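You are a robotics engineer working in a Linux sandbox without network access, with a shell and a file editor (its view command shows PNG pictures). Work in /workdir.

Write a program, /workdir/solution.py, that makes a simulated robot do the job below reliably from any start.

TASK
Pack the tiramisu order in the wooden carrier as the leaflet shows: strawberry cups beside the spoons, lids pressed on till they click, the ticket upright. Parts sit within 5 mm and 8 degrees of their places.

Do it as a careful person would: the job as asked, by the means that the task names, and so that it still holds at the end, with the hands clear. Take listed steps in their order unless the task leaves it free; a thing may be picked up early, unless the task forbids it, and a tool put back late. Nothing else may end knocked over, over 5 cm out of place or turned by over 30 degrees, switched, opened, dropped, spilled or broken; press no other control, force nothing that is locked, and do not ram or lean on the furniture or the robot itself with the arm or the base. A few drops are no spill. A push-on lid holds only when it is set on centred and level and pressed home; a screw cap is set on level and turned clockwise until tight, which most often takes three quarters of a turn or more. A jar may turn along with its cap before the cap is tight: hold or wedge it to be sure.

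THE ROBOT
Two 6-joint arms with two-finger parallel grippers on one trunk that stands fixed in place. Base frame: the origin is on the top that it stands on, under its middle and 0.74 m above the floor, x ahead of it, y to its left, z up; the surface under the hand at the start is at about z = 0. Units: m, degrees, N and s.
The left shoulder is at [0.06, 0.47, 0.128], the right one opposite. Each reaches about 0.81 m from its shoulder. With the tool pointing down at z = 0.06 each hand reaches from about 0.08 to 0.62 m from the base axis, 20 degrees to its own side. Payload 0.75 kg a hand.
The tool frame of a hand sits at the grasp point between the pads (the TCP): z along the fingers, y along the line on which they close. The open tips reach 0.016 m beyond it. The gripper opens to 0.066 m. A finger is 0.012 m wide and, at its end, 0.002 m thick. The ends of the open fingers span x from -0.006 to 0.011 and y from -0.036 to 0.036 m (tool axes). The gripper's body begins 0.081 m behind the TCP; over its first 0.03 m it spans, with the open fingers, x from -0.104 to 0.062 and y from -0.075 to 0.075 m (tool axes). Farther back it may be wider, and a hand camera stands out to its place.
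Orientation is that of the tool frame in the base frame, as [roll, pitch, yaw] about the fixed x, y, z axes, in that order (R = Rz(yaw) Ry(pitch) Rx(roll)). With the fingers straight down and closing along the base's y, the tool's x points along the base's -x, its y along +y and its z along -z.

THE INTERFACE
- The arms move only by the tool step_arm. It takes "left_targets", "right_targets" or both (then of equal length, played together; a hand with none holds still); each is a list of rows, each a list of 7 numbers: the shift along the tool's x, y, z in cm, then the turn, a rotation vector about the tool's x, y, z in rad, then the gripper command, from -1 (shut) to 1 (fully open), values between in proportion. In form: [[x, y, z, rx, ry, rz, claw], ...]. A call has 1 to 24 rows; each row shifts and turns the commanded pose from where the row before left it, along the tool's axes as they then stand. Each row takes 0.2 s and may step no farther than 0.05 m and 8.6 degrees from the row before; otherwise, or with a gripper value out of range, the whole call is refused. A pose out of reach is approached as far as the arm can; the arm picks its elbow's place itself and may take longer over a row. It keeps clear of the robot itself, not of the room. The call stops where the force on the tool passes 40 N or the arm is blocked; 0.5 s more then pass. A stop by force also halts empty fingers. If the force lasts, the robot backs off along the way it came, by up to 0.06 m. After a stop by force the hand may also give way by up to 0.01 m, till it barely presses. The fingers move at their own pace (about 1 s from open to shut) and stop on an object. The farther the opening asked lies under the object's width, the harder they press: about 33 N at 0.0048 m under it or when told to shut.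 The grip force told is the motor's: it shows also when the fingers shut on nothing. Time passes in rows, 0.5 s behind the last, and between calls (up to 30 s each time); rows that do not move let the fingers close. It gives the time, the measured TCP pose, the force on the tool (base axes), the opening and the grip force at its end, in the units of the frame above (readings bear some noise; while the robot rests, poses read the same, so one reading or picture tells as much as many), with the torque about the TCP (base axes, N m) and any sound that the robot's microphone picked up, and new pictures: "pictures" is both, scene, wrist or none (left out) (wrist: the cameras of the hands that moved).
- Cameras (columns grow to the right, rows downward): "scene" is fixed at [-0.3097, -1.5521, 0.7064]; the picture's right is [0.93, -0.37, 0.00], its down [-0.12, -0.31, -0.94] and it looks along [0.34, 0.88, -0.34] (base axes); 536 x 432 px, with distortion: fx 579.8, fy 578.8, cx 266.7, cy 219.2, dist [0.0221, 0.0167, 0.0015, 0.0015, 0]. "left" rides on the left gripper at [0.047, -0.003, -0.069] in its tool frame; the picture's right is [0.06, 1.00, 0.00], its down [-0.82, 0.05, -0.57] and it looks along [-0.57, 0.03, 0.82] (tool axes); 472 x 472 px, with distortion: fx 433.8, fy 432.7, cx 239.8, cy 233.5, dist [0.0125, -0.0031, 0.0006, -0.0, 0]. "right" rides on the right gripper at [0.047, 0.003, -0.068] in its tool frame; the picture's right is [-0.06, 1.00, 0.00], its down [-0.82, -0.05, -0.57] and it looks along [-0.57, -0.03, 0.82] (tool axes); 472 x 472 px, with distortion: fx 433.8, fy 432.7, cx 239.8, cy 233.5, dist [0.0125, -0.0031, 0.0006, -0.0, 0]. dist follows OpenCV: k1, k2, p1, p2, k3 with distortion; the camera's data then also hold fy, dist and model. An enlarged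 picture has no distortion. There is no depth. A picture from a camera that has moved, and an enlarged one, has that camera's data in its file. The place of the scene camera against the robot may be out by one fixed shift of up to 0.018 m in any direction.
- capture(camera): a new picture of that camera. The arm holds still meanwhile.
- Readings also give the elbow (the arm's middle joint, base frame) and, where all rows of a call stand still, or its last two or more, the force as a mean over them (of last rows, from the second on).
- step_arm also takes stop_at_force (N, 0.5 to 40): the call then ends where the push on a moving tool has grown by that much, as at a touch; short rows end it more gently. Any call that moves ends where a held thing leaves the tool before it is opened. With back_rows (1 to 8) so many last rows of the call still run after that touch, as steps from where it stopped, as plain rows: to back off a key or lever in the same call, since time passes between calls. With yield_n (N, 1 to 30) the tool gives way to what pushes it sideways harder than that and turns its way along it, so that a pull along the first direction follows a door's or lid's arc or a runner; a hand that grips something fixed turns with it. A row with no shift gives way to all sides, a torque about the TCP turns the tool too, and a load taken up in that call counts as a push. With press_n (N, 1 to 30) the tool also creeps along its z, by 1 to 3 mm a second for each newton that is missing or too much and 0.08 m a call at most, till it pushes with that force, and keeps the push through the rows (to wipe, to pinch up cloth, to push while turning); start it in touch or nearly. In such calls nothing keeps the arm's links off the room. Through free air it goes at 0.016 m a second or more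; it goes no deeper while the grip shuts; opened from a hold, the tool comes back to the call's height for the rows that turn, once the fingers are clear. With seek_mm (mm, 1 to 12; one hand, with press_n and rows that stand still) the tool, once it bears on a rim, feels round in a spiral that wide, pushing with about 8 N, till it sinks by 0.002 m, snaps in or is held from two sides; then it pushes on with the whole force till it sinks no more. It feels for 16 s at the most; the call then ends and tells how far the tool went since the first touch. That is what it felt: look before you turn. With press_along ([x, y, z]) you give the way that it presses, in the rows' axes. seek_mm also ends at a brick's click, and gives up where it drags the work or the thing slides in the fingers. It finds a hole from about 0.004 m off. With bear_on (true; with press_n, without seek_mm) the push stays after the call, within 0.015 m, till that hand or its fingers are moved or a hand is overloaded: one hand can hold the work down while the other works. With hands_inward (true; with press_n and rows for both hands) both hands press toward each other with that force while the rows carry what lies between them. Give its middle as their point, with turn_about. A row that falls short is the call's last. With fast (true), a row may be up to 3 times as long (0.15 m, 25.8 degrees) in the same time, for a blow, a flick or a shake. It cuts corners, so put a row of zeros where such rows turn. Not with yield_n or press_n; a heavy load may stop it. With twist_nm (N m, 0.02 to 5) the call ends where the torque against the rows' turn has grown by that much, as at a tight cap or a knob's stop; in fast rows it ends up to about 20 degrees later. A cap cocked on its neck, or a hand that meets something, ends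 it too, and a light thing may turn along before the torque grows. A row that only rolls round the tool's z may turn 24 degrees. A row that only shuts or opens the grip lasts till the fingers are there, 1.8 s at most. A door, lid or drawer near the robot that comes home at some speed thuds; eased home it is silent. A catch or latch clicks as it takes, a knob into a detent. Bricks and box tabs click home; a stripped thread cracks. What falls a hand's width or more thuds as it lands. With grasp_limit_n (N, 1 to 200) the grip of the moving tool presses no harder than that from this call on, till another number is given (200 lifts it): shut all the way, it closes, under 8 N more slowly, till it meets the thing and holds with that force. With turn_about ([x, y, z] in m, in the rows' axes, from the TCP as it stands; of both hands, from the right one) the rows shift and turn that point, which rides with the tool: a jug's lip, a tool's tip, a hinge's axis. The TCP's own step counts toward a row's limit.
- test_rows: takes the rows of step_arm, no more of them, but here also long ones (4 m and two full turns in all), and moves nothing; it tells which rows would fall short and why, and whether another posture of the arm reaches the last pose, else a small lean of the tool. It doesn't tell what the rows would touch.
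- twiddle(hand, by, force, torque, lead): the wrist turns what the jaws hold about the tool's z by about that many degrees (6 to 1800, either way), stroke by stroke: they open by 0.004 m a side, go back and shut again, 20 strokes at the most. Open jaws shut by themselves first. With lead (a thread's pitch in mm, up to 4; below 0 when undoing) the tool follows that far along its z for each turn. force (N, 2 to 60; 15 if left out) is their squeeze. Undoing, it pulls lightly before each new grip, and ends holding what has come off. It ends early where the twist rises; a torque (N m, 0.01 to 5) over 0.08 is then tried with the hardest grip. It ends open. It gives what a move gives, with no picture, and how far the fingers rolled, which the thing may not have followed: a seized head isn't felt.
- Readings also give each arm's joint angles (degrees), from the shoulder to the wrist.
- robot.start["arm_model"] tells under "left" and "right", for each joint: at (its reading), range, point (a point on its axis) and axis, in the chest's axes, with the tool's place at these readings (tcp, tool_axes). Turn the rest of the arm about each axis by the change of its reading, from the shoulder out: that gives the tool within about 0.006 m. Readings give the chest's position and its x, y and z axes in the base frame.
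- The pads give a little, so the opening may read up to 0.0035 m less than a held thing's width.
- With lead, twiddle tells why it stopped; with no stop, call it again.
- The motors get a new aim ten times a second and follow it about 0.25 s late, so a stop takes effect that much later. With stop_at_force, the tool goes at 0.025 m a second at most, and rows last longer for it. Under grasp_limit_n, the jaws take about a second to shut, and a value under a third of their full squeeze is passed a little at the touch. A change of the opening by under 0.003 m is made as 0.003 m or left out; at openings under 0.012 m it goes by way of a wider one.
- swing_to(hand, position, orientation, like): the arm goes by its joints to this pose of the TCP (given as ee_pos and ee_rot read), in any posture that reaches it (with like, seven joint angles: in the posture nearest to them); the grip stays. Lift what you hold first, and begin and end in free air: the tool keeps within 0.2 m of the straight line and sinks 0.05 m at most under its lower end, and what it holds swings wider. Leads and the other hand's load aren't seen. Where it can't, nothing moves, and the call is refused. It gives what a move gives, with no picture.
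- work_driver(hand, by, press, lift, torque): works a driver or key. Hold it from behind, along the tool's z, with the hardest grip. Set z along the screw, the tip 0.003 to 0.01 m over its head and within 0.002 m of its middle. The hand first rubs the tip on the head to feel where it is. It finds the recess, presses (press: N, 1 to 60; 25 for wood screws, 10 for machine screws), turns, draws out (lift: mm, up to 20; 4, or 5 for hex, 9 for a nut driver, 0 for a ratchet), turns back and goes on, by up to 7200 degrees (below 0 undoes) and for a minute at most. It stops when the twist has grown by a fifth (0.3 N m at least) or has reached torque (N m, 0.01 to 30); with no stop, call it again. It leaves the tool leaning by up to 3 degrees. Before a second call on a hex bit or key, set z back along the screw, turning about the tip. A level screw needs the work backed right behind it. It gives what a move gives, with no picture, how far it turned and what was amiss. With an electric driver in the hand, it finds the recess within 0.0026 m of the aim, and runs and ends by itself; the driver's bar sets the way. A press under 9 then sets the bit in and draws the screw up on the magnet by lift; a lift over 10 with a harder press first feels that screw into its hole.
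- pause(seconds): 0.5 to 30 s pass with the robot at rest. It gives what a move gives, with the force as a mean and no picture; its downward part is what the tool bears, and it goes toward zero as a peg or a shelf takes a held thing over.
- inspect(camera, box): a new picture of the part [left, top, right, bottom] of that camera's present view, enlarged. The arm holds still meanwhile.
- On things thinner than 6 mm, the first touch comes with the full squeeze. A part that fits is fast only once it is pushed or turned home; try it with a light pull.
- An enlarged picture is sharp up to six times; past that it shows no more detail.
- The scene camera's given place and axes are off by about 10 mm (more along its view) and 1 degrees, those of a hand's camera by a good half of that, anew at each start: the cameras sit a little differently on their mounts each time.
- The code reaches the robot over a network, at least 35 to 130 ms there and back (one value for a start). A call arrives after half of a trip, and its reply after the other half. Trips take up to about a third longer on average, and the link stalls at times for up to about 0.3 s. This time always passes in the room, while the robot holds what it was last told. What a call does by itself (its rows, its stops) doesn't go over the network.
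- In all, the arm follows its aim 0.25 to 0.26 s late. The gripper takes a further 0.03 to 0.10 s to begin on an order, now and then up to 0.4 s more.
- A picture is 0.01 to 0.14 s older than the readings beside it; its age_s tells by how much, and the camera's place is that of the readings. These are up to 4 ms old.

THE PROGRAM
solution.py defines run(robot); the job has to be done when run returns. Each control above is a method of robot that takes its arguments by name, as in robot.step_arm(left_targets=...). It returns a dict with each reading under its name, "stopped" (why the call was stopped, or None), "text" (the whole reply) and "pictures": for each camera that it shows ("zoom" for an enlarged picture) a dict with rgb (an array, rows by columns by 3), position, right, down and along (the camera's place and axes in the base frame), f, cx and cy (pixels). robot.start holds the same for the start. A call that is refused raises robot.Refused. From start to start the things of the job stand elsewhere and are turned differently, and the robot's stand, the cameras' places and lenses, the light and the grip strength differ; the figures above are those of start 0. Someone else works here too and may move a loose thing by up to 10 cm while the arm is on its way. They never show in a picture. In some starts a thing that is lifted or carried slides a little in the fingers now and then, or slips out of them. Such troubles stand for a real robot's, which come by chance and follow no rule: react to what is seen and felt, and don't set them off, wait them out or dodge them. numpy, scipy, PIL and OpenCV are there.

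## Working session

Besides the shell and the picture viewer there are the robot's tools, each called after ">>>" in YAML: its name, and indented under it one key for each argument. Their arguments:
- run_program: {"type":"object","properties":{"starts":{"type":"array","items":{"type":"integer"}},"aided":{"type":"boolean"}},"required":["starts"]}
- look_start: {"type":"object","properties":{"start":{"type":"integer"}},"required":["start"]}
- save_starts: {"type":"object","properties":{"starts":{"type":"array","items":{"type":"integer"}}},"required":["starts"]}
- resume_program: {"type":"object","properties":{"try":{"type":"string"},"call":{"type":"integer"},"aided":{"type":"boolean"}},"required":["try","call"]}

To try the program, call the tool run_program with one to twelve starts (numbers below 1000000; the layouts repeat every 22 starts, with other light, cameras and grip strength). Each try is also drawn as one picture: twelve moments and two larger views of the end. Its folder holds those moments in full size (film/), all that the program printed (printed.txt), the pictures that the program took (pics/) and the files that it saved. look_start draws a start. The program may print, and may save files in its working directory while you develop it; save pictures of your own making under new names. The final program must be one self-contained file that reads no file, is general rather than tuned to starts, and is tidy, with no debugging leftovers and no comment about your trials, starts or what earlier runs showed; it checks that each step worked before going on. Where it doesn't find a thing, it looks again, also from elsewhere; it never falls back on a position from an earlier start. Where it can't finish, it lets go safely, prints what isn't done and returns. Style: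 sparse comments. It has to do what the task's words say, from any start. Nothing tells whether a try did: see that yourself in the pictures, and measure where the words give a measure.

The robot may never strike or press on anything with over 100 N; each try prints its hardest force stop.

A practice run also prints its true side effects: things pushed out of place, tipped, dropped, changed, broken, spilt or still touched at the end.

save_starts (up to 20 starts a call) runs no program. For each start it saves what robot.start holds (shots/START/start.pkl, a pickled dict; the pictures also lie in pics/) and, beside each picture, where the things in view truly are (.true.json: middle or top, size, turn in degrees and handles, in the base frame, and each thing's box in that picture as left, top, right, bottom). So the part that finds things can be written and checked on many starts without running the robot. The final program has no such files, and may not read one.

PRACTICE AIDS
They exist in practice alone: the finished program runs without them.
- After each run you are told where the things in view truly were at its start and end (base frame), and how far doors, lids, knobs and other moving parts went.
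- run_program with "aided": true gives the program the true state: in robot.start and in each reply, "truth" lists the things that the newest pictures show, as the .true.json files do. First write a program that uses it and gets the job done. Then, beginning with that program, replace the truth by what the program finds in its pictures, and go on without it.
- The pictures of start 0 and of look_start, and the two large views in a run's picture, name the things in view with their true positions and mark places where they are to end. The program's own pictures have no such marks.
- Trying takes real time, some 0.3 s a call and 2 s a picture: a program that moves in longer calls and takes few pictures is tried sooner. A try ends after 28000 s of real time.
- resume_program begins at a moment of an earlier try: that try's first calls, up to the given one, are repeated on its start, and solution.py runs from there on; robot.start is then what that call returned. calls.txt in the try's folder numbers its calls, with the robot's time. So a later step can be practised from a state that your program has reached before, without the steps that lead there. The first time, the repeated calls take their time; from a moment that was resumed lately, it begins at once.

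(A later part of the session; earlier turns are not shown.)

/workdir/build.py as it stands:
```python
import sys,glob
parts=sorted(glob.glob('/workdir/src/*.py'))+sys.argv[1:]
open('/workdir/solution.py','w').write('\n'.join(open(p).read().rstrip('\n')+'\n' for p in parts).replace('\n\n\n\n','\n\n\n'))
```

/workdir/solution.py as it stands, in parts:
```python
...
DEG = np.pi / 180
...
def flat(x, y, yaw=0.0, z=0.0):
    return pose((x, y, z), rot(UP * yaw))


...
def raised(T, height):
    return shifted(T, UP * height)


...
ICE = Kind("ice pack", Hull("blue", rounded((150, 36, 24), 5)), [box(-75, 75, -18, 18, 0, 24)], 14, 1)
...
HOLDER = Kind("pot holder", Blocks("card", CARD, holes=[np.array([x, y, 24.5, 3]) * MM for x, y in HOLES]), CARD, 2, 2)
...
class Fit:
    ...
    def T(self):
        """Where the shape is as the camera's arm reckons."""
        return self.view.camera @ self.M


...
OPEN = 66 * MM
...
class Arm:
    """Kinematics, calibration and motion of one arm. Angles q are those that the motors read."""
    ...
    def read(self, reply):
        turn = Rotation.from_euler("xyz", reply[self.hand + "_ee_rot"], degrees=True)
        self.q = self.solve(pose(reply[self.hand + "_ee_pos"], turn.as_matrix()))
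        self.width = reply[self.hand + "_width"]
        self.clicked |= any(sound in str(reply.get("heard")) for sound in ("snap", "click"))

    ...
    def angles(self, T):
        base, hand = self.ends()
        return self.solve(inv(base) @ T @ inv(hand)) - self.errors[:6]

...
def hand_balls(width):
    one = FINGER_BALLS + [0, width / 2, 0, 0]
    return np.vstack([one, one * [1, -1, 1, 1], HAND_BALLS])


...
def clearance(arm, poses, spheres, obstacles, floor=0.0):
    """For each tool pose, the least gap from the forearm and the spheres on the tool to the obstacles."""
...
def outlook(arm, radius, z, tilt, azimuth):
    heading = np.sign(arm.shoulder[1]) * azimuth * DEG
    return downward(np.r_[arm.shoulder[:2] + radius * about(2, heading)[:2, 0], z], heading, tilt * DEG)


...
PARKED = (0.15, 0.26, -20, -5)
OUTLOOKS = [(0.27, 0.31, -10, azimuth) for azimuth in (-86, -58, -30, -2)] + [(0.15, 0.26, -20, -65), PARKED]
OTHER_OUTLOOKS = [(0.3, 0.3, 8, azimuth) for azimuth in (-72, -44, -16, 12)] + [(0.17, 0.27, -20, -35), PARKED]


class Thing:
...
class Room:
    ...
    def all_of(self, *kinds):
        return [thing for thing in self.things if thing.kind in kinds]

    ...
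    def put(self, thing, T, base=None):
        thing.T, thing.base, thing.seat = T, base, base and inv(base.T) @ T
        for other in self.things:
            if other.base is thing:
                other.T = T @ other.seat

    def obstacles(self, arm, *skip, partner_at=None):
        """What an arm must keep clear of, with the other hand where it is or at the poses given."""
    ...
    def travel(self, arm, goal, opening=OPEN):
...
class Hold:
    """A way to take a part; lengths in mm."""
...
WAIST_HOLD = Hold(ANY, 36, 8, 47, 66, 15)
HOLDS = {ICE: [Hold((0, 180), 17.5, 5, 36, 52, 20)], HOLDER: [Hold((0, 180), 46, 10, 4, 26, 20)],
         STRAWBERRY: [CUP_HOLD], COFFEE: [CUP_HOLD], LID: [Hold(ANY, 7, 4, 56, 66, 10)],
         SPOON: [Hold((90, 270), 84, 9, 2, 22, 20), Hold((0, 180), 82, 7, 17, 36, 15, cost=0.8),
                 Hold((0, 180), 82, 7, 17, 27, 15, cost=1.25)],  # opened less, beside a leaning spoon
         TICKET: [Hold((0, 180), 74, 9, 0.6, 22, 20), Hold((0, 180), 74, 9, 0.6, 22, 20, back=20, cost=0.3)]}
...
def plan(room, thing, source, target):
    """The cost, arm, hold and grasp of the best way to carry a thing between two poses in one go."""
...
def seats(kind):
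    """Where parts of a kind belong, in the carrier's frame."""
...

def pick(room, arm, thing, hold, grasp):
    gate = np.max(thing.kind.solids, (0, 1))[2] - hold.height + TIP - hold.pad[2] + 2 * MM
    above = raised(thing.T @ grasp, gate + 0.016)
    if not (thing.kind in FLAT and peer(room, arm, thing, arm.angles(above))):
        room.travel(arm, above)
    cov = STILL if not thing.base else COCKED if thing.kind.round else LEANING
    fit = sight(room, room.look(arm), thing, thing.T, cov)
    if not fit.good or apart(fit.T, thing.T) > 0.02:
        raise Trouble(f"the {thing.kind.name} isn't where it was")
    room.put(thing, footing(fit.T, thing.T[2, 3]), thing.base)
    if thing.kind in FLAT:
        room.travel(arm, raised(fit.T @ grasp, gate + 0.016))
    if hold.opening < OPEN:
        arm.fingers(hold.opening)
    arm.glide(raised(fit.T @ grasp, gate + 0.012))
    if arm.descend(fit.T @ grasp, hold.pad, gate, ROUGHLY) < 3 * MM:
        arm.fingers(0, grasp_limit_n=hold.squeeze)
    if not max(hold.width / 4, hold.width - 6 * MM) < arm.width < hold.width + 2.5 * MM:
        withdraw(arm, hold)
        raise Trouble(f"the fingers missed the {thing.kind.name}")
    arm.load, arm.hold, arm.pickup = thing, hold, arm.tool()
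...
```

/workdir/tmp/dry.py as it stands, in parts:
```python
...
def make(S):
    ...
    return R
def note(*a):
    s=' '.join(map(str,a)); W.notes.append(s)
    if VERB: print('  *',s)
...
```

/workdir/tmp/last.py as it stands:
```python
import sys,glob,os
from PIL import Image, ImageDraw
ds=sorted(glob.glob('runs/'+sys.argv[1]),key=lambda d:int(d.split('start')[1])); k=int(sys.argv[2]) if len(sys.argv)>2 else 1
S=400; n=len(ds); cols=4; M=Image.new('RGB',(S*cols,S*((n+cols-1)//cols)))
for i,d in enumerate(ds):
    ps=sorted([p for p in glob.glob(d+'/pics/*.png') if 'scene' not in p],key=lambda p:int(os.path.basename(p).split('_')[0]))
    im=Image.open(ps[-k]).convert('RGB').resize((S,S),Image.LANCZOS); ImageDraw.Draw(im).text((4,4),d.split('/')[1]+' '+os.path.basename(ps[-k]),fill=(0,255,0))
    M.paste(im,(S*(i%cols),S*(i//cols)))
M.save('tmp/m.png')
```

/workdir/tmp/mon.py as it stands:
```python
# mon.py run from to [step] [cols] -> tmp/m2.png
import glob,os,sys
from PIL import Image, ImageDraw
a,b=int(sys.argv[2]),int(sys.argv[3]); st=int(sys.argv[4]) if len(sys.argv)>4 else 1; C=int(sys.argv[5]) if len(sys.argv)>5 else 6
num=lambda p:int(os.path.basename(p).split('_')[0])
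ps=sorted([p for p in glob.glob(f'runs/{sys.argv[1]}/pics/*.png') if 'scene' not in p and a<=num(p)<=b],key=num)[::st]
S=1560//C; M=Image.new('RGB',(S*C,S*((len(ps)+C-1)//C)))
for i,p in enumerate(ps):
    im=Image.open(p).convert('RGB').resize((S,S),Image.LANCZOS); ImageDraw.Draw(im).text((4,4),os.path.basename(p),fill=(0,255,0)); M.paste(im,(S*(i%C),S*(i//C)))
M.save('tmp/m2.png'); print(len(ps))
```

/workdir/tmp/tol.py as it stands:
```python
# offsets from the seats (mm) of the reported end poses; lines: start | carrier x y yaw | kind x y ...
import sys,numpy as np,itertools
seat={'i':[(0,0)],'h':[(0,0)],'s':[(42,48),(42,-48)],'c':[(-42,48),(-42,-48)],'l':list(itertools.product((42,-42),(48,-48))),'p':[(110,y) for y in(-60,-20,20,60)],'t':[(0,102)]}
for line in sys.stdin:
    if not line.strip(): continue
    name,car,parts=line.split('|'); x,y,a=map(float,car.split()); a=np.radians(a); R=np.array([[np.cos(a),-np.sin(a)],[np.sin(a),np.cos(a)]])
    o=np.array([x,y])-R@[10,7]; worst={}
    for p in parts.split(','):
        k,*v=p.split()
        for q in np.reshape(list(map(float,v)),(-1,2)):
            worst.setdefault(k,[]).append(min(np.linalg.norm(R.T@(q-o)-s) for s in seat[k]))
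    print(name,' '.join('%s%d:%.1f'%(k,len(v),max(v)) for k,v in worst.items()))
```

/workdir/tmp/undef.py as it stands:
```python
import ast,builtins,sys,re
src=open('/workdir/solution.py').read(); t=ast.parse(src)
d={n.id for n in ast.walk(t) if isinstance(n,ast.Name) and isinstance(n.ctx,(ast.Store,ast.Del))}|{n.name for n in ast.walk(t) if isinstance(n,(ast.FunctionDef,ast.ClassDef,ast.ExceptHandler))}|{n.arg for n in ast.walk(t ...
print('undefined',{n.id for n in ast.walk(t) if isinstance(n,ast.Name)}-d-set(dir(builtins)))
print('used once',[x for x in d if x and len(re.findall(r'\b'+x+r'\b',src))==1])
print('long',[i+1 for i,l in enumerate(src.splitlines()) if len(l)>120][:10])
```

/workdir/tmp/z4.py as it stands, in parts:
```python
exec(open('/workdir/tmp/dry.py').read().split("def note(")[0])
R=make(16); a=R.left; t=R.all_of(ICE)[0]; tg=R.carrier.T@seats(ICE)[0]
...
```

```bash
cd /workdir && python3 - <<'E'
import glob
def sub(old,new):
    hits=[p for p in glob.glob('src/*.py') if old in open(p).read()]
    assert len(hits)==1,(old,hits); s=open(hits[0]).read(); assert s.count(old)==1; open(hits[0],'w').write(s.replace(old,new))
sub("""OTHER_OUTLOOKS = [(0.3, 0.3, 8, azimuth) for azimuth in (-72, -44, -16, 12)] + [(0.17, 0.27, -20, -35), PARKED]
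""","""OTHER_OUTLOOKS = [(0.3, 0.3, 8, azimuth) for azimuth in (-72, -44, -16, 12)]
OTHER_OUTLOOKS += [(0.17, 0.27, -20, azimuth) for azimuth in (30, -35)] + [PARKED]
""")
sub("""def pick(room, arm, thing, hold, grasp):
""","""def reach_over(room, arm, hold, goal):
    \"\"\"Brings the hand over a thing, wide open for the camera's sake unless there is no room for that.\"\"\"
    roomy = clearance(arm, goal[None], hand_balls(OPEN), room.obstacles(arm))[0] > 0
    room.travel(arm, goal, OPEN if roomy else hold.opening)


def pick(room, arm, thing, hold, grasp):
""")
sub("        room.travel(arm, above)\n","        reach_over(room, arm, hold, above)\n")
sub("        room.travel(arm, raised(fit.T @ grasp, gate + 0.016))\n","        reach_over(room, arm, hold, raised(fit.T @ grasp, gate + 0.016))\n")
sub("""HOLDS = {ICE: [Hold((0, 180), 17.5, 5, 36, 52, 20)], HOLDER: [Hold((0, 180), 46, 10, 4, 26, 20)],
""","""# the less opened holds are for tight places
HOLDS = {ICE: [Hold((0, 180), 17.5, 5, 36, 52, 20), Hold((0, 180), 17.5, 5, 36, 44, 20, cost=1)],
         HOLDER: [Hold((0, 180), 46, 10, 4, 26, 20)],
""")
sub("  # opened less, beside a leaning spoon","")
E
python3 build.py; python3 tmp/undef.py; cat > tmp/z5.py <<'E'
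exec(open('/workdir/tmp/dry.py').read().split("def note(")[0])
R=make(16); a=R.left; t=R.all_of(ICE)[0]; tg=R.carrier.T@seats(ICE)[0]
def fingers(s,w,**k): s.opening=s.width=w
def follow(s,path,*x,**k): s.q=path[-1]; return None,True
Arm.fingers,Arm.follow=fingers,follow
for x,y in [(.162,.587),(.160,.585),(.158,.583),(.25,.564)]:
    for arm in R.arms: arm.q=arm.angles(outlook(arm,*PARKED)); arm.opening=arm.width=OPEN
    R.put(t,flat(x,y,126*DEG)); c,arm,hold,g=plan(R,t,t.T,tg)
    if not arm: print(x,'no plan'); continue
    reach_over(R,a,hold,raised(t.T@g,.0295)); print(x,round(c,2),hold.opening,a.opening)
for arm in R.arms:
    for place in OTHER_OUTLOOKS: R.travel(arm,outlook(arm,*place))
print('outlooks ok')
E
python3 tmp/z5.py; cp solution.py tmp/final_069.py; diff tmp/final_068.py solution.py | grep -c '^[<>]'
```

```text
undefined set()
used once []
long []
0.162 1.37 0.052000000000000005 0.052000000000000005
0.16 2.42 0.044 0.044
0.158 no plan
0.25 0.35 0.052000000000000005 0.066
outlooks ok
19
```

>>> run_program:
  starts: [8000,8002,8999,9000,9002,9004,9006,9007,9009,9010,9013,9017]

```text
start 8000: the program ran to its end; ended at 1139 s after 839 calls; force stops 0; side effects: none; picture: runs/069_start8000/film.png
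truly, at the start (base frame, m): wooden dessert carrier middle [0.369, 0.067, 0.02], turned -94.0 degrees; ice pack middle [0.2, 0.587, 0.012], turned -66.0 degrees; card pot holder middle [0.314, 0.359, 0.029], turned 30.0 degrees; coffee tiramisu cup middle [0.201, -0.056, 0.03], turned 109.0 degrees; coffee tiramisu cup middle [0.388, -0.126, 0.03], turned -2.0 degrees; strawberry tiramisu cup middle [0.204, -0.227, 0.03], turned -86.0 degrees; wooden dessert spoon middle [0.503, 0.465, 0.053], turned -90.0 degrees; wooden dessert spoon middle [0.503, 0.425, 0.053], turned -90.0 degrees; wooden dessert spoon middle [0.497, 0.385, 0.053], turned -90.0 degrees; wooden dessert spoon middle [0.503, 0.345, 0.053], turned -90.0 degrees; order ticket middle [0.502, 0.265, 0.049], turned -90.0 degrees; domed lid middle [0.195, -0.386, 0.008], turned -170.0 degrees; domed lid middle [0.388, -0.363, 0.008], turned -95.0 degrees; domed lid middle [0.46, -0.115, 0.008], turned -87.0 degrees; domed lid middle [0.414, -0.213, 0.008], turned 13.0 degrees; leaflet middle [0.622, -0.064, 0.133], turned -91.0 degrees
truly, at the end (base frame, m): wooden dessert carrier middle [0.369, 0.067, 0.02], turned -94.0 degrees; ice pack middle [0.362, 0.077, 0.017], turned 86.0 degrees; card pot holder middle [0.362, 0.077, 0.06], turned -95.0 degrees; coffee tiramisu cup middle [0.414, 0.115, 0.035], turned 165.0 degrees; strawberry tiramisu cup middle [0.407, 0.033, 0.035], turned 106.0 degrees; coffee tiramisu cup middle [0.318, 0.123, 0.035], turned -38.0 degrees; strawberry tiramisu cup middle [0.31, 0.04, 0.035], turned -105.0 degrees; wooden dessert spoon middle [0.337, -0.03, 0.055], turned -94.0 degrees; wooden dessert spoon middle [0.297, -0.027, 0.055], turned -94.0 degrees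; wooden dessert spoon middle [0.378, -0.033, 0.055], turned -94.0 degrees; wooden dessert spoon middle [0.412, -0.037, 0.055], turned -94.0 degrees; order ticket middle [0.464, 0.07, 0.063], turned -94.0 degrees; domed lid middle [0.318, 0.123, 0.066], turned 21.0 degrees; domed lid middle [0.414, 0.115, 0.066], turned -127.0 degrees; domed lid middle [0.407, 0.033, 0.066], turned -123.0 degrees; domed lid middle [0.31, 0.04, 0.066], turned 24.0 degrees

start 8002: the program ran to its end; ended at 1066 s after 788 calls; force stops 0; side effects: none; picture: runs/069_start8002/film.png
truly, at the start (base frame, m): wooden dessert carrier middle [0.306, 0.12, 0.02], turned -81.0 degrees; ice pack middle [0.25, 0.564, 0.012], turned 126.0 degrees; card pot holder middle [0.29, 0.369, 0.029], turned -166.0 degrees; coffee tiramisu cup middle [0.141, -0.01, 0.03], turned 167.0 degrees; strawberry tiramisu cup middle [0.055, -0.123, 0.03], turned 65.0 degrees; coffee tiramisu cup middle [0.302, -0.097, 0.03], turned 9.0 degrees; strawberry tiramisu cup middle [0.164, -0.218, 0.03], turned 68.0 degrees; wooden dessert spoon middle [0.453, 0.465, 0.053], turned -90.0 degrees; wooden dessert spoon middle [0.453, 0.425, 0.053], turned -90.0 degrees; wooden dessert spoon middle [0.447, 0.385, 0.053], turned -90.0 degrees; wooden dessert spoon middle [0.453, 0.345, 0.053], turned -90.0 degrees; order ticket middle [0.452, 0.265, 0.049], turned -90.0 degrees; domed lid middle [0.035, -0.271, 0.008], turned 99.0 degrees; domed lid middle [0.305, -0.266, 0.008], turned 82.0 degrees; domed lid middle [0.42, -0.197, 0.008], turned -13.0 degrees; domed lid middle [0.423, -0.306, 0.008], turned 115.0 degrees
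truly, at the end (base frame, m): wooden dessert carrier middle [0.306, 0.12, 0.02], turned -81.0 degrees; ice pack middle [0.298, 0.129, 0.017], turned 99.0 degrees; card pot holder middle [0.296, 0.13, 0.06], turned 99.0 degrees; coffee tiramisu cup middle [0.337, 0.18, 0.035], turned -110.0 degrees; strawberry tiramisu cup middle [0.351, 0.095, 0.035], turned 89.0 degrees; coffee tiramisu cup middle [0.244, 0.164, 0.035], turned 19.0 degrees; strawberry tiramisu cup middle [0.257, 0.082, 0.035], turned 63.0 degrees; wooden dessert spoon middle [0.376, 0.029, 0.055], turned -81.0 degrees; wooden dessert spoon middle [0.337, 0.023, 0.055], turned -81.0 degrees; wooden dessert spoon middle [0.293, 0.018, 0.055], turned -82.0 degrees; wooden dessert spoon middle [0.253, 0.011, 0.055], turned -81.0 degrees; order ticket middle [0.396, 0.144, 0.062], turned -81.0 degrees; domed lid middle [0.351, 0.095, 0.066], turned -72.0 degrees; domed lid middle [0.244, 0.164, 0.066], turned 77.0 degrees; domed lid middle [0.337, 0.18, 0.066], turned -62.0 degrees; domed lid middle [0.257, 0.082, 0.066], turned 154.0 degrees

start 8999: the program ran to its end; ended at 1078 s after 823 calls; force stops 0; side effects: none; picture: runs/069_start8999/film.png
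truly, at the start (base frame, m): wooden dessert carrier middle [0.36, 0.069, 0.02], turned -175.0 degrees; ice pack middle [0.267, 0.539, 0.012], turned -97.0 degrees; card pot holder middle [0.27, 0.315, 0.029], turned -103.0 degrees; coffee tiramisu cup middle [0.14, -0.035, 0.03], turned -154.0 degrees; strawberry tiramisu cup middle [0.187, -0.237, 0.03], turned 122.0 degrees; coffee tiramisu cup middle [0.331, -0.115, 0.03], turned 14.0 degrees; strawberry tiramisu cup middle [0.304, -0.22, 0.03], turned 91.0 degrees; wooden dessert spoon middle [0.502, 0.465, 0.053], turned -90.0 degrees; wooden dessert spoon middle [0.502, 0.425, 0.053], turned -90.0 degrees; wooden dessert spoon middle [0.497, 0.385, 0.053], turned -90.0 degrees; wooden dessert spoon middle [0.502, 0.345, 0.053], turned -90.0 degrees; order ticket middle [0.501, 0.265, 0.049], turned -90.0 degrees; domed lid middle [0.24, -0.373, 0.008], turned 111.0 degrees; domed lid middle [0.367, -0.368, 0.008], turned 106.0 degrees; domed lid middle [0.447, -0.129, 0.008], turned 115.0 degrees; domed lid middle [0.422, -0.229, 0.008], turned -13.0 degrees
truly, at the end (base frame, m): wooden dessert carrier middle [0.36, 0.069, 0.02], turned -175.0 degrees; ice pack middle [0.37, 0.075, 0.017], turned -175.0 degrees; card pot holder middle [0.369, 0.077, 0.06], turned 5.0 degrees; coffee tiramisu cup middle [0.416, 0.034, 0.035], turned -103.0 degrees; strawberry tiramisu cup middle [0.324, 0.122, 0.035], turned 142.0 degrees; coffee tiramisu cup middle [0.405, 0.128, 0.035], turned 19.0 degrees; strawberry tiramisu cup middle [0.331, 0.025, 0.035], turned 111.0 degrees; wooden dessert spoon middle [0.264, 0.006, 0.055], turned -175.0 degrees; wooden dessert spoon middle [0.262, 0.05, 0.055], turned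 -175.0 degrees; wooden dessert spoon middle [0.257, 0.089, 0.055], turned -175.0 degrees; wooden dessert spoon middle [0.254, 0.125, 0.055], turned -175.0 degrees; order ticket middle [0.379, -0.023, 0.063], turned -175.0 degrees; domed lid middle [0.331, 0.025, 0.066], turned 146.0 degrees; domed lid middle [0.405, 0.128, 0.066], turned -175.0 degrees; domed lid middle [0.324, 0.122, 0.066], turned -166.0 degrees; domed lid middle [0.416, 0.034, 0.066], turned -24.0 degrees

start 9000: the program ran to its end; ended at 797 s after 576 calls; force stops 0; side effects: none; picture: runs/069_start9000/film.png
truly, at the start (base frame, m): wooden dessert carrier middle [0.347, 0.07, 0.02], turned -90.0 degrees; ice pack middle [0.292, 0.588, 0.012], turned 2.0 degrees; card pot holder middle [0.281, 0.342, 0.029], turned -69.0 degrees; coffee tiramisu cup middle [0.295, -0.092, 0.03], turned -135.0 degrees; coffee tiramisu cup middle [0.387, -0.12, 0.03], turned -125.0 degrees; strawberry tiramisu cup middle [0.25, -0.215, 0.03], turned -124.0 degrees; wooden dessert spoon middle [0.502, 0.465, 0.053], turned -90.0 degrees; wooden dessert spoon middle [0.502, 0.425, 0.053], turned -90.0 degrees; wooden dessert spoon middle [0.497, 0.385, 0.053], turned -90.0 degrees; wooden dessert spoon middle [0.502, 0.345, 0.053], turned -90.0 degrees; order ticket middle [0.501, 0.265, 0.049], turned -90.0 degrees; domed lid middle [0.196, -0.367, 0.008], turned 55.0 degrees; domed lid middle [0.327, -0.422, 0.008], turned 140.0 degrees; domed lid middle [0.468, -0.123, 0.008], turned -77.0 degrees; domed lid middle [0.381, -0.3, 0.008], turned -4.0 degrees; scrap tray middle [0.365, 0.98, 0.011], turned -90.0 degrees
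truly, at the end (base frame, m): wooden dessert carrier middle [0.347, 0.07, 0.02], turned -90.0 degrees; card pot holder middle [0.341, 0.082, 0.06], turned -90.0 degrees; coffee tiramisu cup middle [0.389, 0.125, 0.035], turned -63.0 degrees; strawberry tiramisu cup middle [0.389, 0.042, 0.035], turned -42.0 degrees; coffee tiramisu cup middle [0.292, 0.124, 0.035], turned -170.0 degrees; strawberry tiramisu cup middle [0.292, 0.04, 0.035], turned -139.0 degrees; wooden dessert spoon middle [0.502, 0.465, 0.053], turned -90.0 degrees; wooden dessert spoon middle [0.502, 0.425, 0.053], turned -90.0 degrees; wooden dessert spoon middle [0.497, 0.385, 0.053], turned -90.0 degrees; wooden dessert spoon middle [0.502, 0.345, 0.053], turned -90.0 degrees; order ticket middle [0.501, 0.265, 0.049], turned -90.0 degrees; domed lid middle [0.327, 0.071, 0.062], turned 31.0 degrees; domed lid middle [0.389, 0.042, 0.066], turned -176.0 degrees; domed lid middle [0.389, 0.125, 0.066], turned -123.0 degrees; domed lid middle [0.292, 0.04, 0.066], turned 10.0 degrees; bread tray middle [0.255, -0.81, 0.015], turned -90.0 degrees
Stopped, as the lid isn't found. Not packed: lid, spoon, spoon, spoon, spoon, ticket.

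start 9002: the program ran to its end; ended at 1093 s after 785 calls; force stops 0; side effects: none; picture: runs/069_start9002/film.png
truly, at the start (base frame, m): wooden dessert carrier middle [0.261, 0.065, 0.02], turned 150.0 degrees; ice pack middle [0.4, 0.549, 0.012], turned -124.0 degrees; card pot holder middle [0.358, 0.335, 0.029], turned -93.0 degrees; coffee tiramisu cup middle [0.281, -0.172, 0.03], turned 110.0 degrees; strawberry tiramisu cup middle [0.191, -0.209, 0.03], turned 34.0 degrees; coffee tiramisu cup middle [0.38, -0.139, 0.03], turned -16.0 degrees; strawberry tiramisu cup middle [0.379, -0.244, 0.03], turned 12.0 degrees; wooden dessert spoon middle [0.502, 0.465, 0.053], turned -90.0 degrees; wooden dessert spoon middle [0.502, 0.425, 0.053], turned -90.0 degrees; wooden dessert spoon middle [0.497, 0.385, 0.053], turned -90.0 degrees; wooden dessert spoon middle [0.502, 0.345, 0.053], turned -90.0 degrees; order ticket middle [0.501, 0.265, 0.049], turned -90.0 degrees; domed lid middle [0.183, -0.365, 0.008], turned -7.0 degrees; domed lid middle [0.385, -0.353, 0.008], turned 87.0 degrees; domed lid middle [0.468, -0.106, 0.008], turned -124.0 degrees; domed lid middle [0.478, -0.218, 0.008], turned -90.0 degrees
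truly, at the end (base frame, m): wooden dessert carrier middle [0.261, 0.065, 0.02], turned 150.0 degrees; card pot holder middle [0.272, 0.067, 0.06], turned -30.0 degrees; coffee tiramisu cup middle [0.332, 0.088, 0.035], turned 126.0 degrees; strawberry tiramisu cup middle [0.212, 0.046, 0.035], turned 34.0 degrees; coffee tiramisu cup middle [0.287, 0.006, 0.035], turned -1.0 degrees; wooden dessert spoon middle [0.145, 0.067, 0.055], turned 150.0 degrees; wooden dessert spoon middle [0.167, 0.102, 0.055], turned 150.0 degrees; wooden dessert spoon middle [0.186, 0.137, 0.055], turned 150.0 degrees; wooden dessert spoon middle [0.206, 0.17, 0.055], turned 150.0 degrees; order ticket middle [0.221, -0.024, 0.063], turned 150.0 degrees; domed lid middle [0.332, 0.088, 0.066], turned 159.0 degrees; domed lid middle [0.287, 0.006, 0.066], turned 131.0 degrees; domed lid middle [0.212, 0.046, 0.066], turned -95.0 degrees; bread tray middle [0.255, -0.81, 0.015], turned -90.0 degrees

start 9004: the program ran to its end; ended at 1030 s after 783 calls; force stops 0; side effects: none; picture: runs/069_start9004/film.png
truly, at the start (base frame, m): wooden dessert carrier middle [0.311, 0.013, 0.02], turned 45.0 degrees; ice pack middle [0.352, 0.523, 0.012], turned -145.0 degrees; card pot holder middle [0.25, 0.328, 0.029], turned 115.0 degrees; coffee tiramisu cup middle [0.238, -0.181, 0.03], turned -97.0 degrees; strawberry tiramisu cup middle [0.084, -0.15, 0.03], turned 135.0 degrees; coffee tiramisu cup middle [0.32, -0.185, 0.03], turned -10.0 degrees; strawberry tiramisu cup middle [0.295, -0.312, 0.03], turned 106.0 degrees; wooden dessert spoon middle [0.453, 0.415, 0.053], turned -90.0 degrees; wooden dessert spoon middle [0.453, 0.375, 0.053],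 turned -90.0 degrees; wooden dessert spoon middle [0.447, 0.335, 0.053], turned -90.0 degrees; wooden dessert spoon middle [0.453, 0.295, 0.053], turned -90.0 degrees; order ticket middle [0.452, 0.215, 0.049], turned -90.0 degrees; domed lid middle [0.205, -0.368, 0.008], turned 75.0 degrees; domed lid middle [0.207, -0.484, 0.008], turned -10.0 degrees; domed lid middle [0.429, -0.19, 0.008], turned -80.0 degrees; domed lid middle [0.415, -0.309, 0.008], turned -8.0 degrees
truly, at the end (base frame, m): wooden dessert carrier middle [0.311, 0.013, 0.02], turned 45.0 degrees; ice pack middle [0.308, 0.001, 0.017], turned 44.0 degrees; card pot holder middle [0.309, 0.001, 0.06], turned 45.0 degrees; strawberry tiramisu cup middle [0.374, -0.002, 0.035], turned 149.0 degrees; strawberry tiramisu cup middle [0.306, 0.066, 0.035], turned -179.0 degrees; wooden dessert spoon middle [0.346, 0.12, 0.055], turned -135.0 degrees; wooden dessert spoon middle [0.374, 0.091, 0.055], turned -135.0 degrees; wooden dessert spoon middle [0.431, 0.035, 0.055], turned -135.0 degrees; order ticket middle [0.235, 0.075, 0.063], turned 45.0 degrees; domed lid middle [0.246, 0.007, 0.066], turned 135.0 degrees; domed lid middle [0.314, -0.064, 0.066], turned 50.0 degrees; domed lid middle [0.374, -0.002, 0.066], turned -21.0 degrees; domed lid middle [0.306, 0.066, 0.066], turned 52.0 degrees

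start 9006: the program ran to its end; ended at 1074 s after 828 calls; force stops 0; side effects: none; picture: runs/069_start9006/film.png
truly, at the start (base frame, m): wooden dessert carrier middle [0.319, 0.066, 0.02], turned -84.0 degrees; ice pack middle [0.279, 0.535, 0.012], turned 113.0 degrees; card pot holder middle [0.254, 0.306, 0.029], turned -94.0 degrees; coffee tiramisu cup middle [0.134, -0.011, 0.03], turned -67.0 degrees; strawberry tiramisu cup middle [0.128, -0.147, 0.03], turned -24.0 degrees; coffee tiramisu cup middle [0.227, -0.124, 0.03], turned 32.0 degrees; strawberry tiramisu cup middle [0.326, -0.119, 0.03], turned 17.0 degrees; wooden dessert spoon middle [0.453, 0.465, 0.053], turned -90.0 degrees; wooden dessert spoon middle [0.453, 0.425, 0.053], turned -90.0 degrees; wooden dessert spoon middle [0.447, 0.385, 0.053], turned -90.0 degrees; wooden dessert spoon middle [0.453, 0.345, 0.053], turned -90.0 degrees; order ticket middle [0.452, 0.265, 0.049], turned -90.0 degrees; domed lid middle [0.177, -0.285, 0.008], turned -130.0 degrees; domed lid middle [0.335, -0.424, 0.008], turned -36.0 degrees; domed lid middle [0.425, -0.139, 0.008], turned 172.0 degrees; domed lid middle [0.396, -0.313, 0.008], turned -174.0 degrees
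truly, at the end (base frame, m): wooden dessert carrier middle [0.319, 0.067, 0.02], turned -84.0 degrees; card pot holder middle [0.311, 0.078, 0.06], turned -84.0 degrees; coffee tiramisu cup middle [0.354, 0.124, 0.035], turned -62.0 degrees; strawberry tiramisu cup middle [0.266, 0.03, 0.035], turned -64.0 degrees; coffee tiramisu cup middle [0.259, 0.116, 0.035], turned 23.0 degrees; strawberry tiramisu cup middle [0.363, 0.042, 0.035], turned -23.0 degrees; wooden dessert spoon middle [0.344, -0.032, 0.055], turned -84.0 degrees; wooden dessert spoon middle [0.305, -0.036, 0.055], turned -84.0 degrees; wooden dessert spoon middle [0.264, -0.038, 0.055], turned -84.0 degrees; wooden dessert spoon middle [0.384, -0.026, 0.055], turned -84.0 degrees; order ticket middle [0.41, 0.087, 0.063], turned -84.0 degrees; domed lid middle [0.266, 0.03, 0.066], turned -139.0 degrees; domed lid middle [0.259, 0.116, 0.066], turned 44.0 degrees; domed lid middle [0.363, 0.042, 0.066], turned 147.0 degrees; domed lid middle [0.354, 0.124, 0.066], turned -122.0 degrees; bread tray middle [0.205, -0.81, 0.015], turned -90.0 degrees

start 9007: the program ran to its end; ended at 1162 s after 815 calls; force stops 0; side effects: none; picture: runs/069_start9007/film.png
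truly, at the start (base frame, m): wooden dessert carrier middle [0.321, 0.073, 0.02], turned 178.0 degrees; ice pack middle [0.406, 0.521, 0.012], turned 122.0 degrees; card pot holder middle [0.318, 0.297, 0.029], turned -82.0 degrees; coffee tiramisu cup middle [0.231, -0.09, 0.03], turned 155.0 degrees; strawberry tiramisu cup middle [0.144, -0.165, 0.03], turned 62.0 degrees; coffee tiramisu cup middle [0.347, -0.148, 0.03], turned 6.0 degrees; strawberry tiramisu cup middle [0.308, -0.291, 0.03], turned 128.0 degrees; wooden dessert spoon middle [0.502, 0.465, 0.053], turned -90.0 degrees; wooden dessert spoon middle [0.502, 0.425, 0.053], turned -90.0 degrees; wooden dessert spoon middle [0.497, 0.385, 0.053], turned -90.0 degrees; wooden dessert spoon middle [0.502, 0.345, 0.053], turned -90.0 degrees; order ticket middle [0.501, 0.265, 0.049], turned -90.0 degrees; domed lid middle [0.151, -0.348, 0.008], turned 98.0 degrees; domed lid middle [0.363, -0.391, 0.008], turned 12.0 degrees; domed lid middle [0.457, -0.107, 0.008], turned -111.0 degrees; domed lid middle [0.464, -0.271, 0.008], turned 72.0 degrees
truly, at the end (base frame, m): wooden dessert carrier middle [0.321, 0.073, 0.02], turned 178.0 degrees; ice pack middle [0.331, 0.079, 0.017], turned -2.0 degrees; card pot holder middle [0.332, 0.08, 0.06], turned -2.0 degrees; strawberry tiramisu cup middle [0.288, 0.034, 0.035], turned 43.0 degrees; coffee tiramisu cup middle [0.372, 0.031, 0.035], turned 33.0 degrees; strawberry tiramisu cup middle [0.291, 0.131, 0.035], turned -129.0 degrees; wooden dessert spoon middle [0.22, 0.021, 0.055], turned 178.0 degrees; wooden dessert spoon middle [0.221, 0.061, 0.055], turned 178.0 degrees; wooden dessert spoon middle [0.222, 0.105, 0.055], turned 178.0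 degrees; wooden dessert spoon middle [0.224, 0.145, 0.055], turned 178.0 degrees; order ticket middle [0.329, -0.023, 0.063], turned 178.0 degrees; domed lid middle [0.288, 0.034, 0.066], turned 53.0 degrees; domed lid middle [0.291, 0.131, 0.066], turned -39.0 degrees; domed lid middle [0.372, 0.031, 0.066], turned 100.0 degrees

start 9009: the program ran to its end; ended at 1128 s after 825 calls; force stops 0; side effects: none; picture: runs/069_start9009/film.png
truly, at the start (base frame, m): wooden dessert carrier middle [0.313, 0.079, 0.02], turned -88.0 degrees; ice pack middle [0.295, 0.536, 0.012], turned 32.0 degrees; card pot holder middle [0.314, 0.343, 0.029], turned -68.0 degrees; coffee tiramisu cup middle [0.194, -0.116, 0.03], turned -59.0 degrees; coffee tiramisu cup middle [0.311, -0.129, 0.03], turned 49.0 degrees; strawberry tiramisu cup middle [0.374, -0.229, 0.03], turned -19.0 degrees; wooden dessert spoon middle [0.502, 0.465, 0.053], turned -90.0 degrees; wooden dessert spoon middle [0.502, 0.425, 0.053], turned -90.0 degrees; wooden dessert spoon middle [0.497, 0.385, 0.053], turned -90.0 degrees; wooden dessert spoon middle [0.502, 0.345, 0.053], turned -90.0 degrees; order ticket middle [0.501, 0.265, 0.049], turned -90.0 degrees; domed lid middle [0.198, -0.294, 0.008], turned 154.0 degrees; domed lid middle [0.295, -0.356, 0.008], turned 145.0 degrees; domed lid middle [0.421, -0.131, 0.008], turned 6.0 degrees; domed lid middle [0.445, -0.321, 0.008], turned -158.0 degrees; leaflet middle [0.631, -0.072, 0.133], turned -87.0 degrees
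truly, at the end (base frame, m): wooden dessert carrier middle [0.313, 0.079, 0.02], turned -88.0 degrees; card pot holder middle [0.305, 0.088, 0.06], turned -88.0 degrees; strawberry tiramisu cup middle [0.355, 0.048, 0.035], turned 58.0 degrees; coffee tiramisu cup middle [0.256, 0.13, 0.035], turned 86.0 degrees; strawberry tiramisu cup middle [0.258, 0.045, 0.035], turned -17.0 degrees; wooden dessert spoon middle [0.371, -0.019, 0.055], turned -88.0 degrees; wooden dessert spoon middle [0.331, -0.022, 0.055], turned -88.0 degrees; wooden dessert spoon middle [0.291, -0.022, 0.055], turned -88.0 degrees; wooden dessert spoon middle [0.251, -0.024, 0.055], turned -88.0 degrees; order ticket middle [0.408, 0.092, 0.063], turned -88.0 degrees; domed lid middle [0.256, 0.13, 0.066], turned -37.0 degrees; domed lid middle [0.258, 0.045, 0.066], turned 163.0 degrees; domed lid middle [0.355, 0.048, 0.066], turned -29.0 degrees; domed lid middle [0.352, 0.132, 0.066], turned 172.0 degrees; bread tray middle [0.255, -0.81, 0.015], turned -90.0 degrees

start 9010: the program ran to its end; ended at 1156 s after 817 calls; force stops 0; side effects: none; picture: runs/069_start9010/film.png
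truly, at the start (base frame, m): wooden dessert carrier middle [0.308, 0.069, 0.02], turned -98.0 degrees; ice pack middle [0.392, 0.576, 0.012], turned 10.0 degrees; card pot holder middle [0.291, 0.362, 0.029], turned -95.0 degrees; coffee tiramisu cup middle [0.11, -0.005, 0.03], turned 3.0 degrees; strawberry tiramisu cup middle [0.236, -0.111, 0.03], turned -73.0 degrees; coffee tiramisu cup middle [0.476, -0.049, 0.03], turned -150.0 degrees; strawberry tiramisu cup middle [0.273, -0.267, 0.03], turned 6.0 degrees; wooden dessert spoon middle [0.502, 0.465, 0.053], turned -90.0 degrees; wooden dessert spoon middle [0.502, 0.425, 0.053], turned -90.0 degrees; wooden dessert spoon middle [0.497, 0.385, 0.053], turned -90.0 degrees; wooden dessert spoon middle [0.502, 0.345, 0.053], turned -90.0 degrees; order ticket middle [0.501, 0.265, 0.049], turned -90.0 degrees; domed lid middle [0.198, -0.424, 0.008], turned -161.0 degrees; domed lid middle [0.407, -0.374, 0.008], turned -81.0 degrees; domed lid middle [0.435, -0.183, 0.008], turned -82.0 degrees; domed lid middle [0.499, -0.292, 0.008], turned -82.0 degrees
truly, at the end (base frame, m): wooden dessert carrier middle [0.308, 0.069, 0.02], turned -98.0 degrees; card pot holder middle [0.302, 0.08, 0.06], turned -98.0 degrees; coffee tiramisu cup middle [0.354, 0.115, 0.035], turned -20.0 degrees; strawberry tiramisu cup middle [0.248, 0.047, 0.035], turned -96.0 degrees; coffee tiramisu cup middle [0.261, 0.127, 0.035], turned -144.0 degrees; strawberry tiramisu cup middle [0.343, 0.031, 0.035], turned -34.0 degrees; wooden dessert spoon middle [0.349, -0.038, 0.055], turned -98.0 degrees; wooden dessert spoon middle [0.31, -0.032, 0.055], turned -98.0 degrees; wooden dessert spoon middle [0.269, -0.027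, 0.055], turned -98.0 degrees; wooden dessert spoon middle [0.23, -0.022, 0.055], turned -98.0 degrees; order ticket middle [0.404, 0.066, 0.063], turned -98.0 degrees; domed lid middle [0.261, 0.127, 0.066], turned 56.0 degrees; domed lid middle [0.343, 0.031, 0.066], turned 14.0 degrees; domed lid middle [0.354, 0.115, 0.066], turned -134.0 degrees; domed lid middle [0.248, 0.047, 0.066], turned -61.0 degrees; bread tray middle [0.255, -0.81, 0.015], turned -90.0 degrees

start 9013: the program ran to its end; ended at 1128 s after 874 calls; force stops 0; side effects: none; picture: runs/069_start9013/film.png
truly, at the start (base frame, m): wooden dessert carrier middle [0.377, 0.056, 0.02], turned 79.0 degrees; ice pack middle [0.415, 0.505, 0.012], turned 118.0 degrees; card pot holder middle [0.305, 0.306, 0.029], turned -97.0 degrees; coffee tiramisu cup middle [0.203, -0.064, 0.03], turned -59.0 degrees; strawberry tiramisu cup middle [0.184, -0.16, 0.03], turned -98.0 degrees; coffee tiramisu cup middle [0.334, -0.136, 0.03], turned -26.0 degrees; strawberry tiramisu cup middle [0.341, -0.237, 0.03], turned 51.0 degrees; wooden dessert spoon middle [0.502, 0.465, 0.053], turned -90.0 degrees; wooden dessert spoon middle [0.502, 0.425, 0.053], turned -90.0 degrees; wooden dessert spoon middle [0.497, 0.385, 0.053], turned -90.0 degrees; wooden dessert spoon middle [0.502, 0.345, 0.053], turned -90.0 degrees; order ticket middle [0.501, 0.265, 0.049], turned -90.0 degrees; domed lid middle [0.173, -0.31, 0.008], turned 5.0 degrees; domed lid middle [0.391, -0.391, 0.008], turned 150.0 degrees; domed lid middle [0.455, -0.132, 0.008], turned 76.0 degrees; domed lid middle [0.461, -0.256, 0.008], turned -62.0 degrees
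truly, at the end (base frame, m): wooden dessert carrier middle [0.378, 0.058, 0.02], turned 80.0 degrees; card pot holder middle [0.383, 0.049, 0.06], turned -100.0 degrees; coffee tiramisu cup middle [0.329, 0.016, 0.035], turned -115.0 degrees; strawberry tiramisu cup middle [0.438, 0.081, 0.035], turned -20.0 degrees; strawberry tiramisu cup middle [0.344, 0.099, 0.035], turned -152.0 degrees; wooden dessert spoon middle [0.345, 0.167, 0.055], turned -100.0 degrees; wooden dessert spoon middle [0.384, 0.158, 0.055], turned -100.0 degrees; wooden dessert spoon middle [0.423, 0.152, 0.055], turned -100.0 degrees; wooden dessert spoon middle [0.46, 0.146, 0.055], turned -100.0 degrees; order ticket middle [0.283, 0.064, 0.063], turned 80.0 degrees; domed lid middle [0.438, 0.081, 0.066], turned 138.0 degrees; domed lid middle [0.422, 0.001, 0.066], turned 123.0 degrees; domed lid middle [0.344, 0.099, 0.066], turned 36.0 degrees; domed lid middle [0.329, 0.016, 0.066], turned -62.0 degrees; bread tray middle [0.255, -0.81, 0.015], turned -90.0 degrees

start 9017: the program ran to its end; ended at 1304 s after 919 calls; force stops 0; side effects: none; picture: runs/069_start9017/film.png
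truly, at the start (base frame, m): wooden dessert carrier middle [0.335, 0.094, 0.02], turned -117.0 degrees; ice pack middle [0.293, 0.548, 0.012], turned -177.0 degrees; card pot holder middle [0.259, 0.366, 0.029], turned 170.0 degrees; coffee tiramisu cup middle [0.149, -0.147, 0.03], turned -90.0 degrees; strawberry tiramisu cup middle [0.204, -0.294, 0.03], turned -164.0 degrees; coffee tiramisu cup middle [0.264, -0.107, 0.03], turned -36.0 degrees; strawberry tiramisu cup middle [0.295, -0.215, 0.03], turned 21.0 degrees; wooden dessert spoon middle [0.502, 0.465, 0.053], turned -90.0 degrees; wooden dessert spoon middle [0.502, 0.425, 0.053], turned -90.0 degrees; wooden dessert spoon middle [0.497, 0.385, 0.053], turned -90.0 degrees; wooden dessert spoon middle [0.502, 0.345, 0.053], turned -90.0 degrees; order ticket middle [0.501, 0.265, 0.049], turned -90.0 degrees; domed lid middle [0.198, -0.433, 0.008], turned -91.0 degrees; domed lid middle [0.422, -0.415, 0.008], turned 5.0 degrees; domed lid middle [0.474, -0.147, 0.008], turned 50.0 degrees; domed lid middle [0.567, -0.292, 0.008], turned -51.0 degrees
truly, at the end (base frame, m): wooden dessert carrier middle [0.264, 0.082, 0.02], turned -117.0 degrees; card pot holder middle [0.263, 0.096, 0.06], turned 63.0 degrees; coffee tiramisu cup middle [0.241, 0.156, 0.035], turned -41.0 degrees; strawberry tiramisu cup middle [0.2, 0.079, 0.035], turned -135.0 degrees; coffee tiramisu cup middle [0.326, 0.113, 0.035], turned 12.0 degrees; strawberry tiramisu cup middle [0.288, 0.037, 0.035], turned 85.0 degrees; wooden dessert spoon middle [0.264, -0.031, 0.055], turned -117.0 degrees; wooden dessert spoon middle [0.232, -0.013, 0.055], turned -117.0 degrees; wooden dessert spoon middle [0.197, 0.006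, 0.055], turned -117.0 degrees; wooden dessert spoon middle [0.156, 0.024, 0.055], turned -117.0 degrees; order ticket middle [0.354, 0.049, 0.063], turned -117.0 degrees; domed lid middle [0.241, 0.156, 0.066], turned 121.0 degrees; domed lid middle [0.2, 0.079, 0.066], turned 136.0 degrees; domed lid middle [0.288, 0.037, 0.066], turned 128.0 degrees; domed lid middle [0.326, 0.113, 0.066], turned -5.0 degrees; bread tray middle [0.255, -0.81, 0.015], turned -90.0 degrees
```

```bash
cd /workdir; cmp solution.py tmp/final_069.py && cmp solution.py runs/069_start9000/solution.py && echo same; grep -H . runs/069_*/printed.txt; python3 tmp/tol.py <<'E'
8000|369 67 -94|i 362 77,h 362 77,c 414 115 318 123,s 407 33 310 40,p 337 -30 297 -27 378 -33 412 -37,t 464 70,l 318 123 414 115 407 33 310 40
8002|306 120 -81|i 298 129,h 296 130,c 337 180 244 164,s 351 95 257 82,p 376 29 337 23 293 18 253 11,t 396 144,l 351 95 244 164 337 180 257 82
8999|360 69 -175|i 370 75,h 369 77,c 416 34 405 128,s 324 122 331 25,p 264 6 262 50 257 89 254 125,t 379 -23,l 331 25 405 128 324 122 416 34
9002|261 65 150|h 272 67,c 332 88 287 6,s 212 46,p 145 67 167 102 186 137 206 170,t 221 -24,l 332 88 287 6 212 46
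9004|311 13 45|i 308 1,h 309 1,s 374 -2 306 66,p 346 120 374 91 431 35,t 235 75,l 246 7 314 -64 374 -2 306 66
9006|319 67 -84|h 311 78,c 354 124 259 116,s 266 30 363 42,p 344 -32 305 -36 264 -38 384 -26,t 410 87,l 266 30 259 116 363 42 354 124
9007|321 73 178|i 331 79,h 332 80,s 288 34 291 131,c 372 31,p 220 21 221 61 222 105 224 145,t 329 -23,l 288 34 291 131 372 31
9009|313 79 -88|h 305 88,s 355 48 258 45,c 256 130,p 371 -19 331 -22 291 -22 251 -24,t 408 92,l 256 130 258 45 355 48 352 132
9010|308 69 -98|h 302 80,c 354 115 261 127,s 248 47 343 31,p 349 -38 310 -32 269 -27 230 -22,t 404 66,l 261 127 343 31 354 115 248 47
9013|378 58 80|h 383 49,c 329 16,s 438 81 344 99,p 345 167 384 158 423 152 460 146,t 283 64,l 438 81 422 1 344 99 329 16
9017|264 82 -117|h 263 96,c 241 156 326 113,s 200 79 288 37,p 264 -31 232 -13 197 6 156 24,t 354 49,l 241 156 200 79 288 37 326 113
E
python3 tmp/last.py '069_*' 1; python3 tmp/mon.py 069_start9000 480 590 1 7; tail -112 runs/069_start9000/calls.txt | head -50 | tr '\n' ';'
```

```text
same
runs/069_start9000/printed.txt:Stopped, as the lid isn't found. Not packed: lid, spoon, spoon, spoon, spoon, ticket.
8000 i1:0.9 h1:0.9 c2:1.1 s2:2.2 p4:3.1 t1:0.6 l4:2.2
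8002 i1:0.5 h1:1.9 c2:2.6 s2:2.2 p4:2.5 t1:2.4 l4:2.6
8999 i1:2.0 h1:0.4 c2:2.0 s2:1.2 p4:2.7 t1:1.9 l4:2.0
9002 h1:1.5 c2:2.9 s1:0.9 p4:3.6 t1:2.1 l3:2.9
9004 i1:0.9 h1:0.1 s2:1.9 p3:2.4 t1:2.6 l4:1.9
9006 h1:1.8 c2:3.0 s2:2.5 p4:2.5 t1:2.4 l4:3.0
9007 i1:0.7 h1:0.8 s2:1.9 c1:0.9 p4:2.6 t1:1.5 l3:1.9
9009 h1:1.0 s2:1.2 c1:1.0 p4:2.1 t1:0.5 l4:1.2
9010 h1:0.5 c2:1.9 s2:2.3 p4:3.0 t1:0.6 l4:2.3
9013 h1:2.1 c1:2.1 s2:2.5 p4:2.3 t1:0.7 l4:3.9
9017 h1:2.0 c2:3.8 s2:2.9 p4:3.0 t1:1.5 l4:3.8
25
465 634.5 s step_arm;466 635.5 s step_arm;467 637.5 s step_arm;468 642.2 s step_arm;469 643.4 s step_arm;470 644.6 s step_arm;471 645.8 s step_arm;472 646.7 s step_arm;473 647.7 s step_arm;474 648.7 s step_arm;475 649.7 s step_arm;476 650.6 s step_arm;477 651.6 s step_arm;478 652.6 s step_arm;479 653.6 s step_arm;480 654.5 s step_arm;481 655.5 s step_arm;482 656.5 s step_arm;483 657.3 s step_arm;484 659.0 s step_arm;485 660.6 s step_arm;486 665.4 s step_arm;487 667.5 s step_arm;488 667.6 s capture;489 672.1 s step_arm;490 675.1 s step_arm;491 675.1 s capture;492 677.5 s step_arm;493 677.5 s capture;494 678.8 s step_arm;495 679.9 s step_arm;496 680.9 s step_arm;497 681.9 s step_arm;498 682.9 s step_arm;499 683.8 s step_arm;500 684.8 s step_arm;501 685.8 s step_arm;502 686.7 s step_arm;503 688.3 s step_arm;504 690.3 s step_arm;505 690.4 s capture;506 695.8 s step_arm;507 698.8 s step_arm;508 699.7 s step_arm;509 701.2 s step_arm;510 703.2 s step_arm;511 708.6 s step_arm;512 711.6 s step_arm;513 715.9 s step_arm;514 716.0 s capture;
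```

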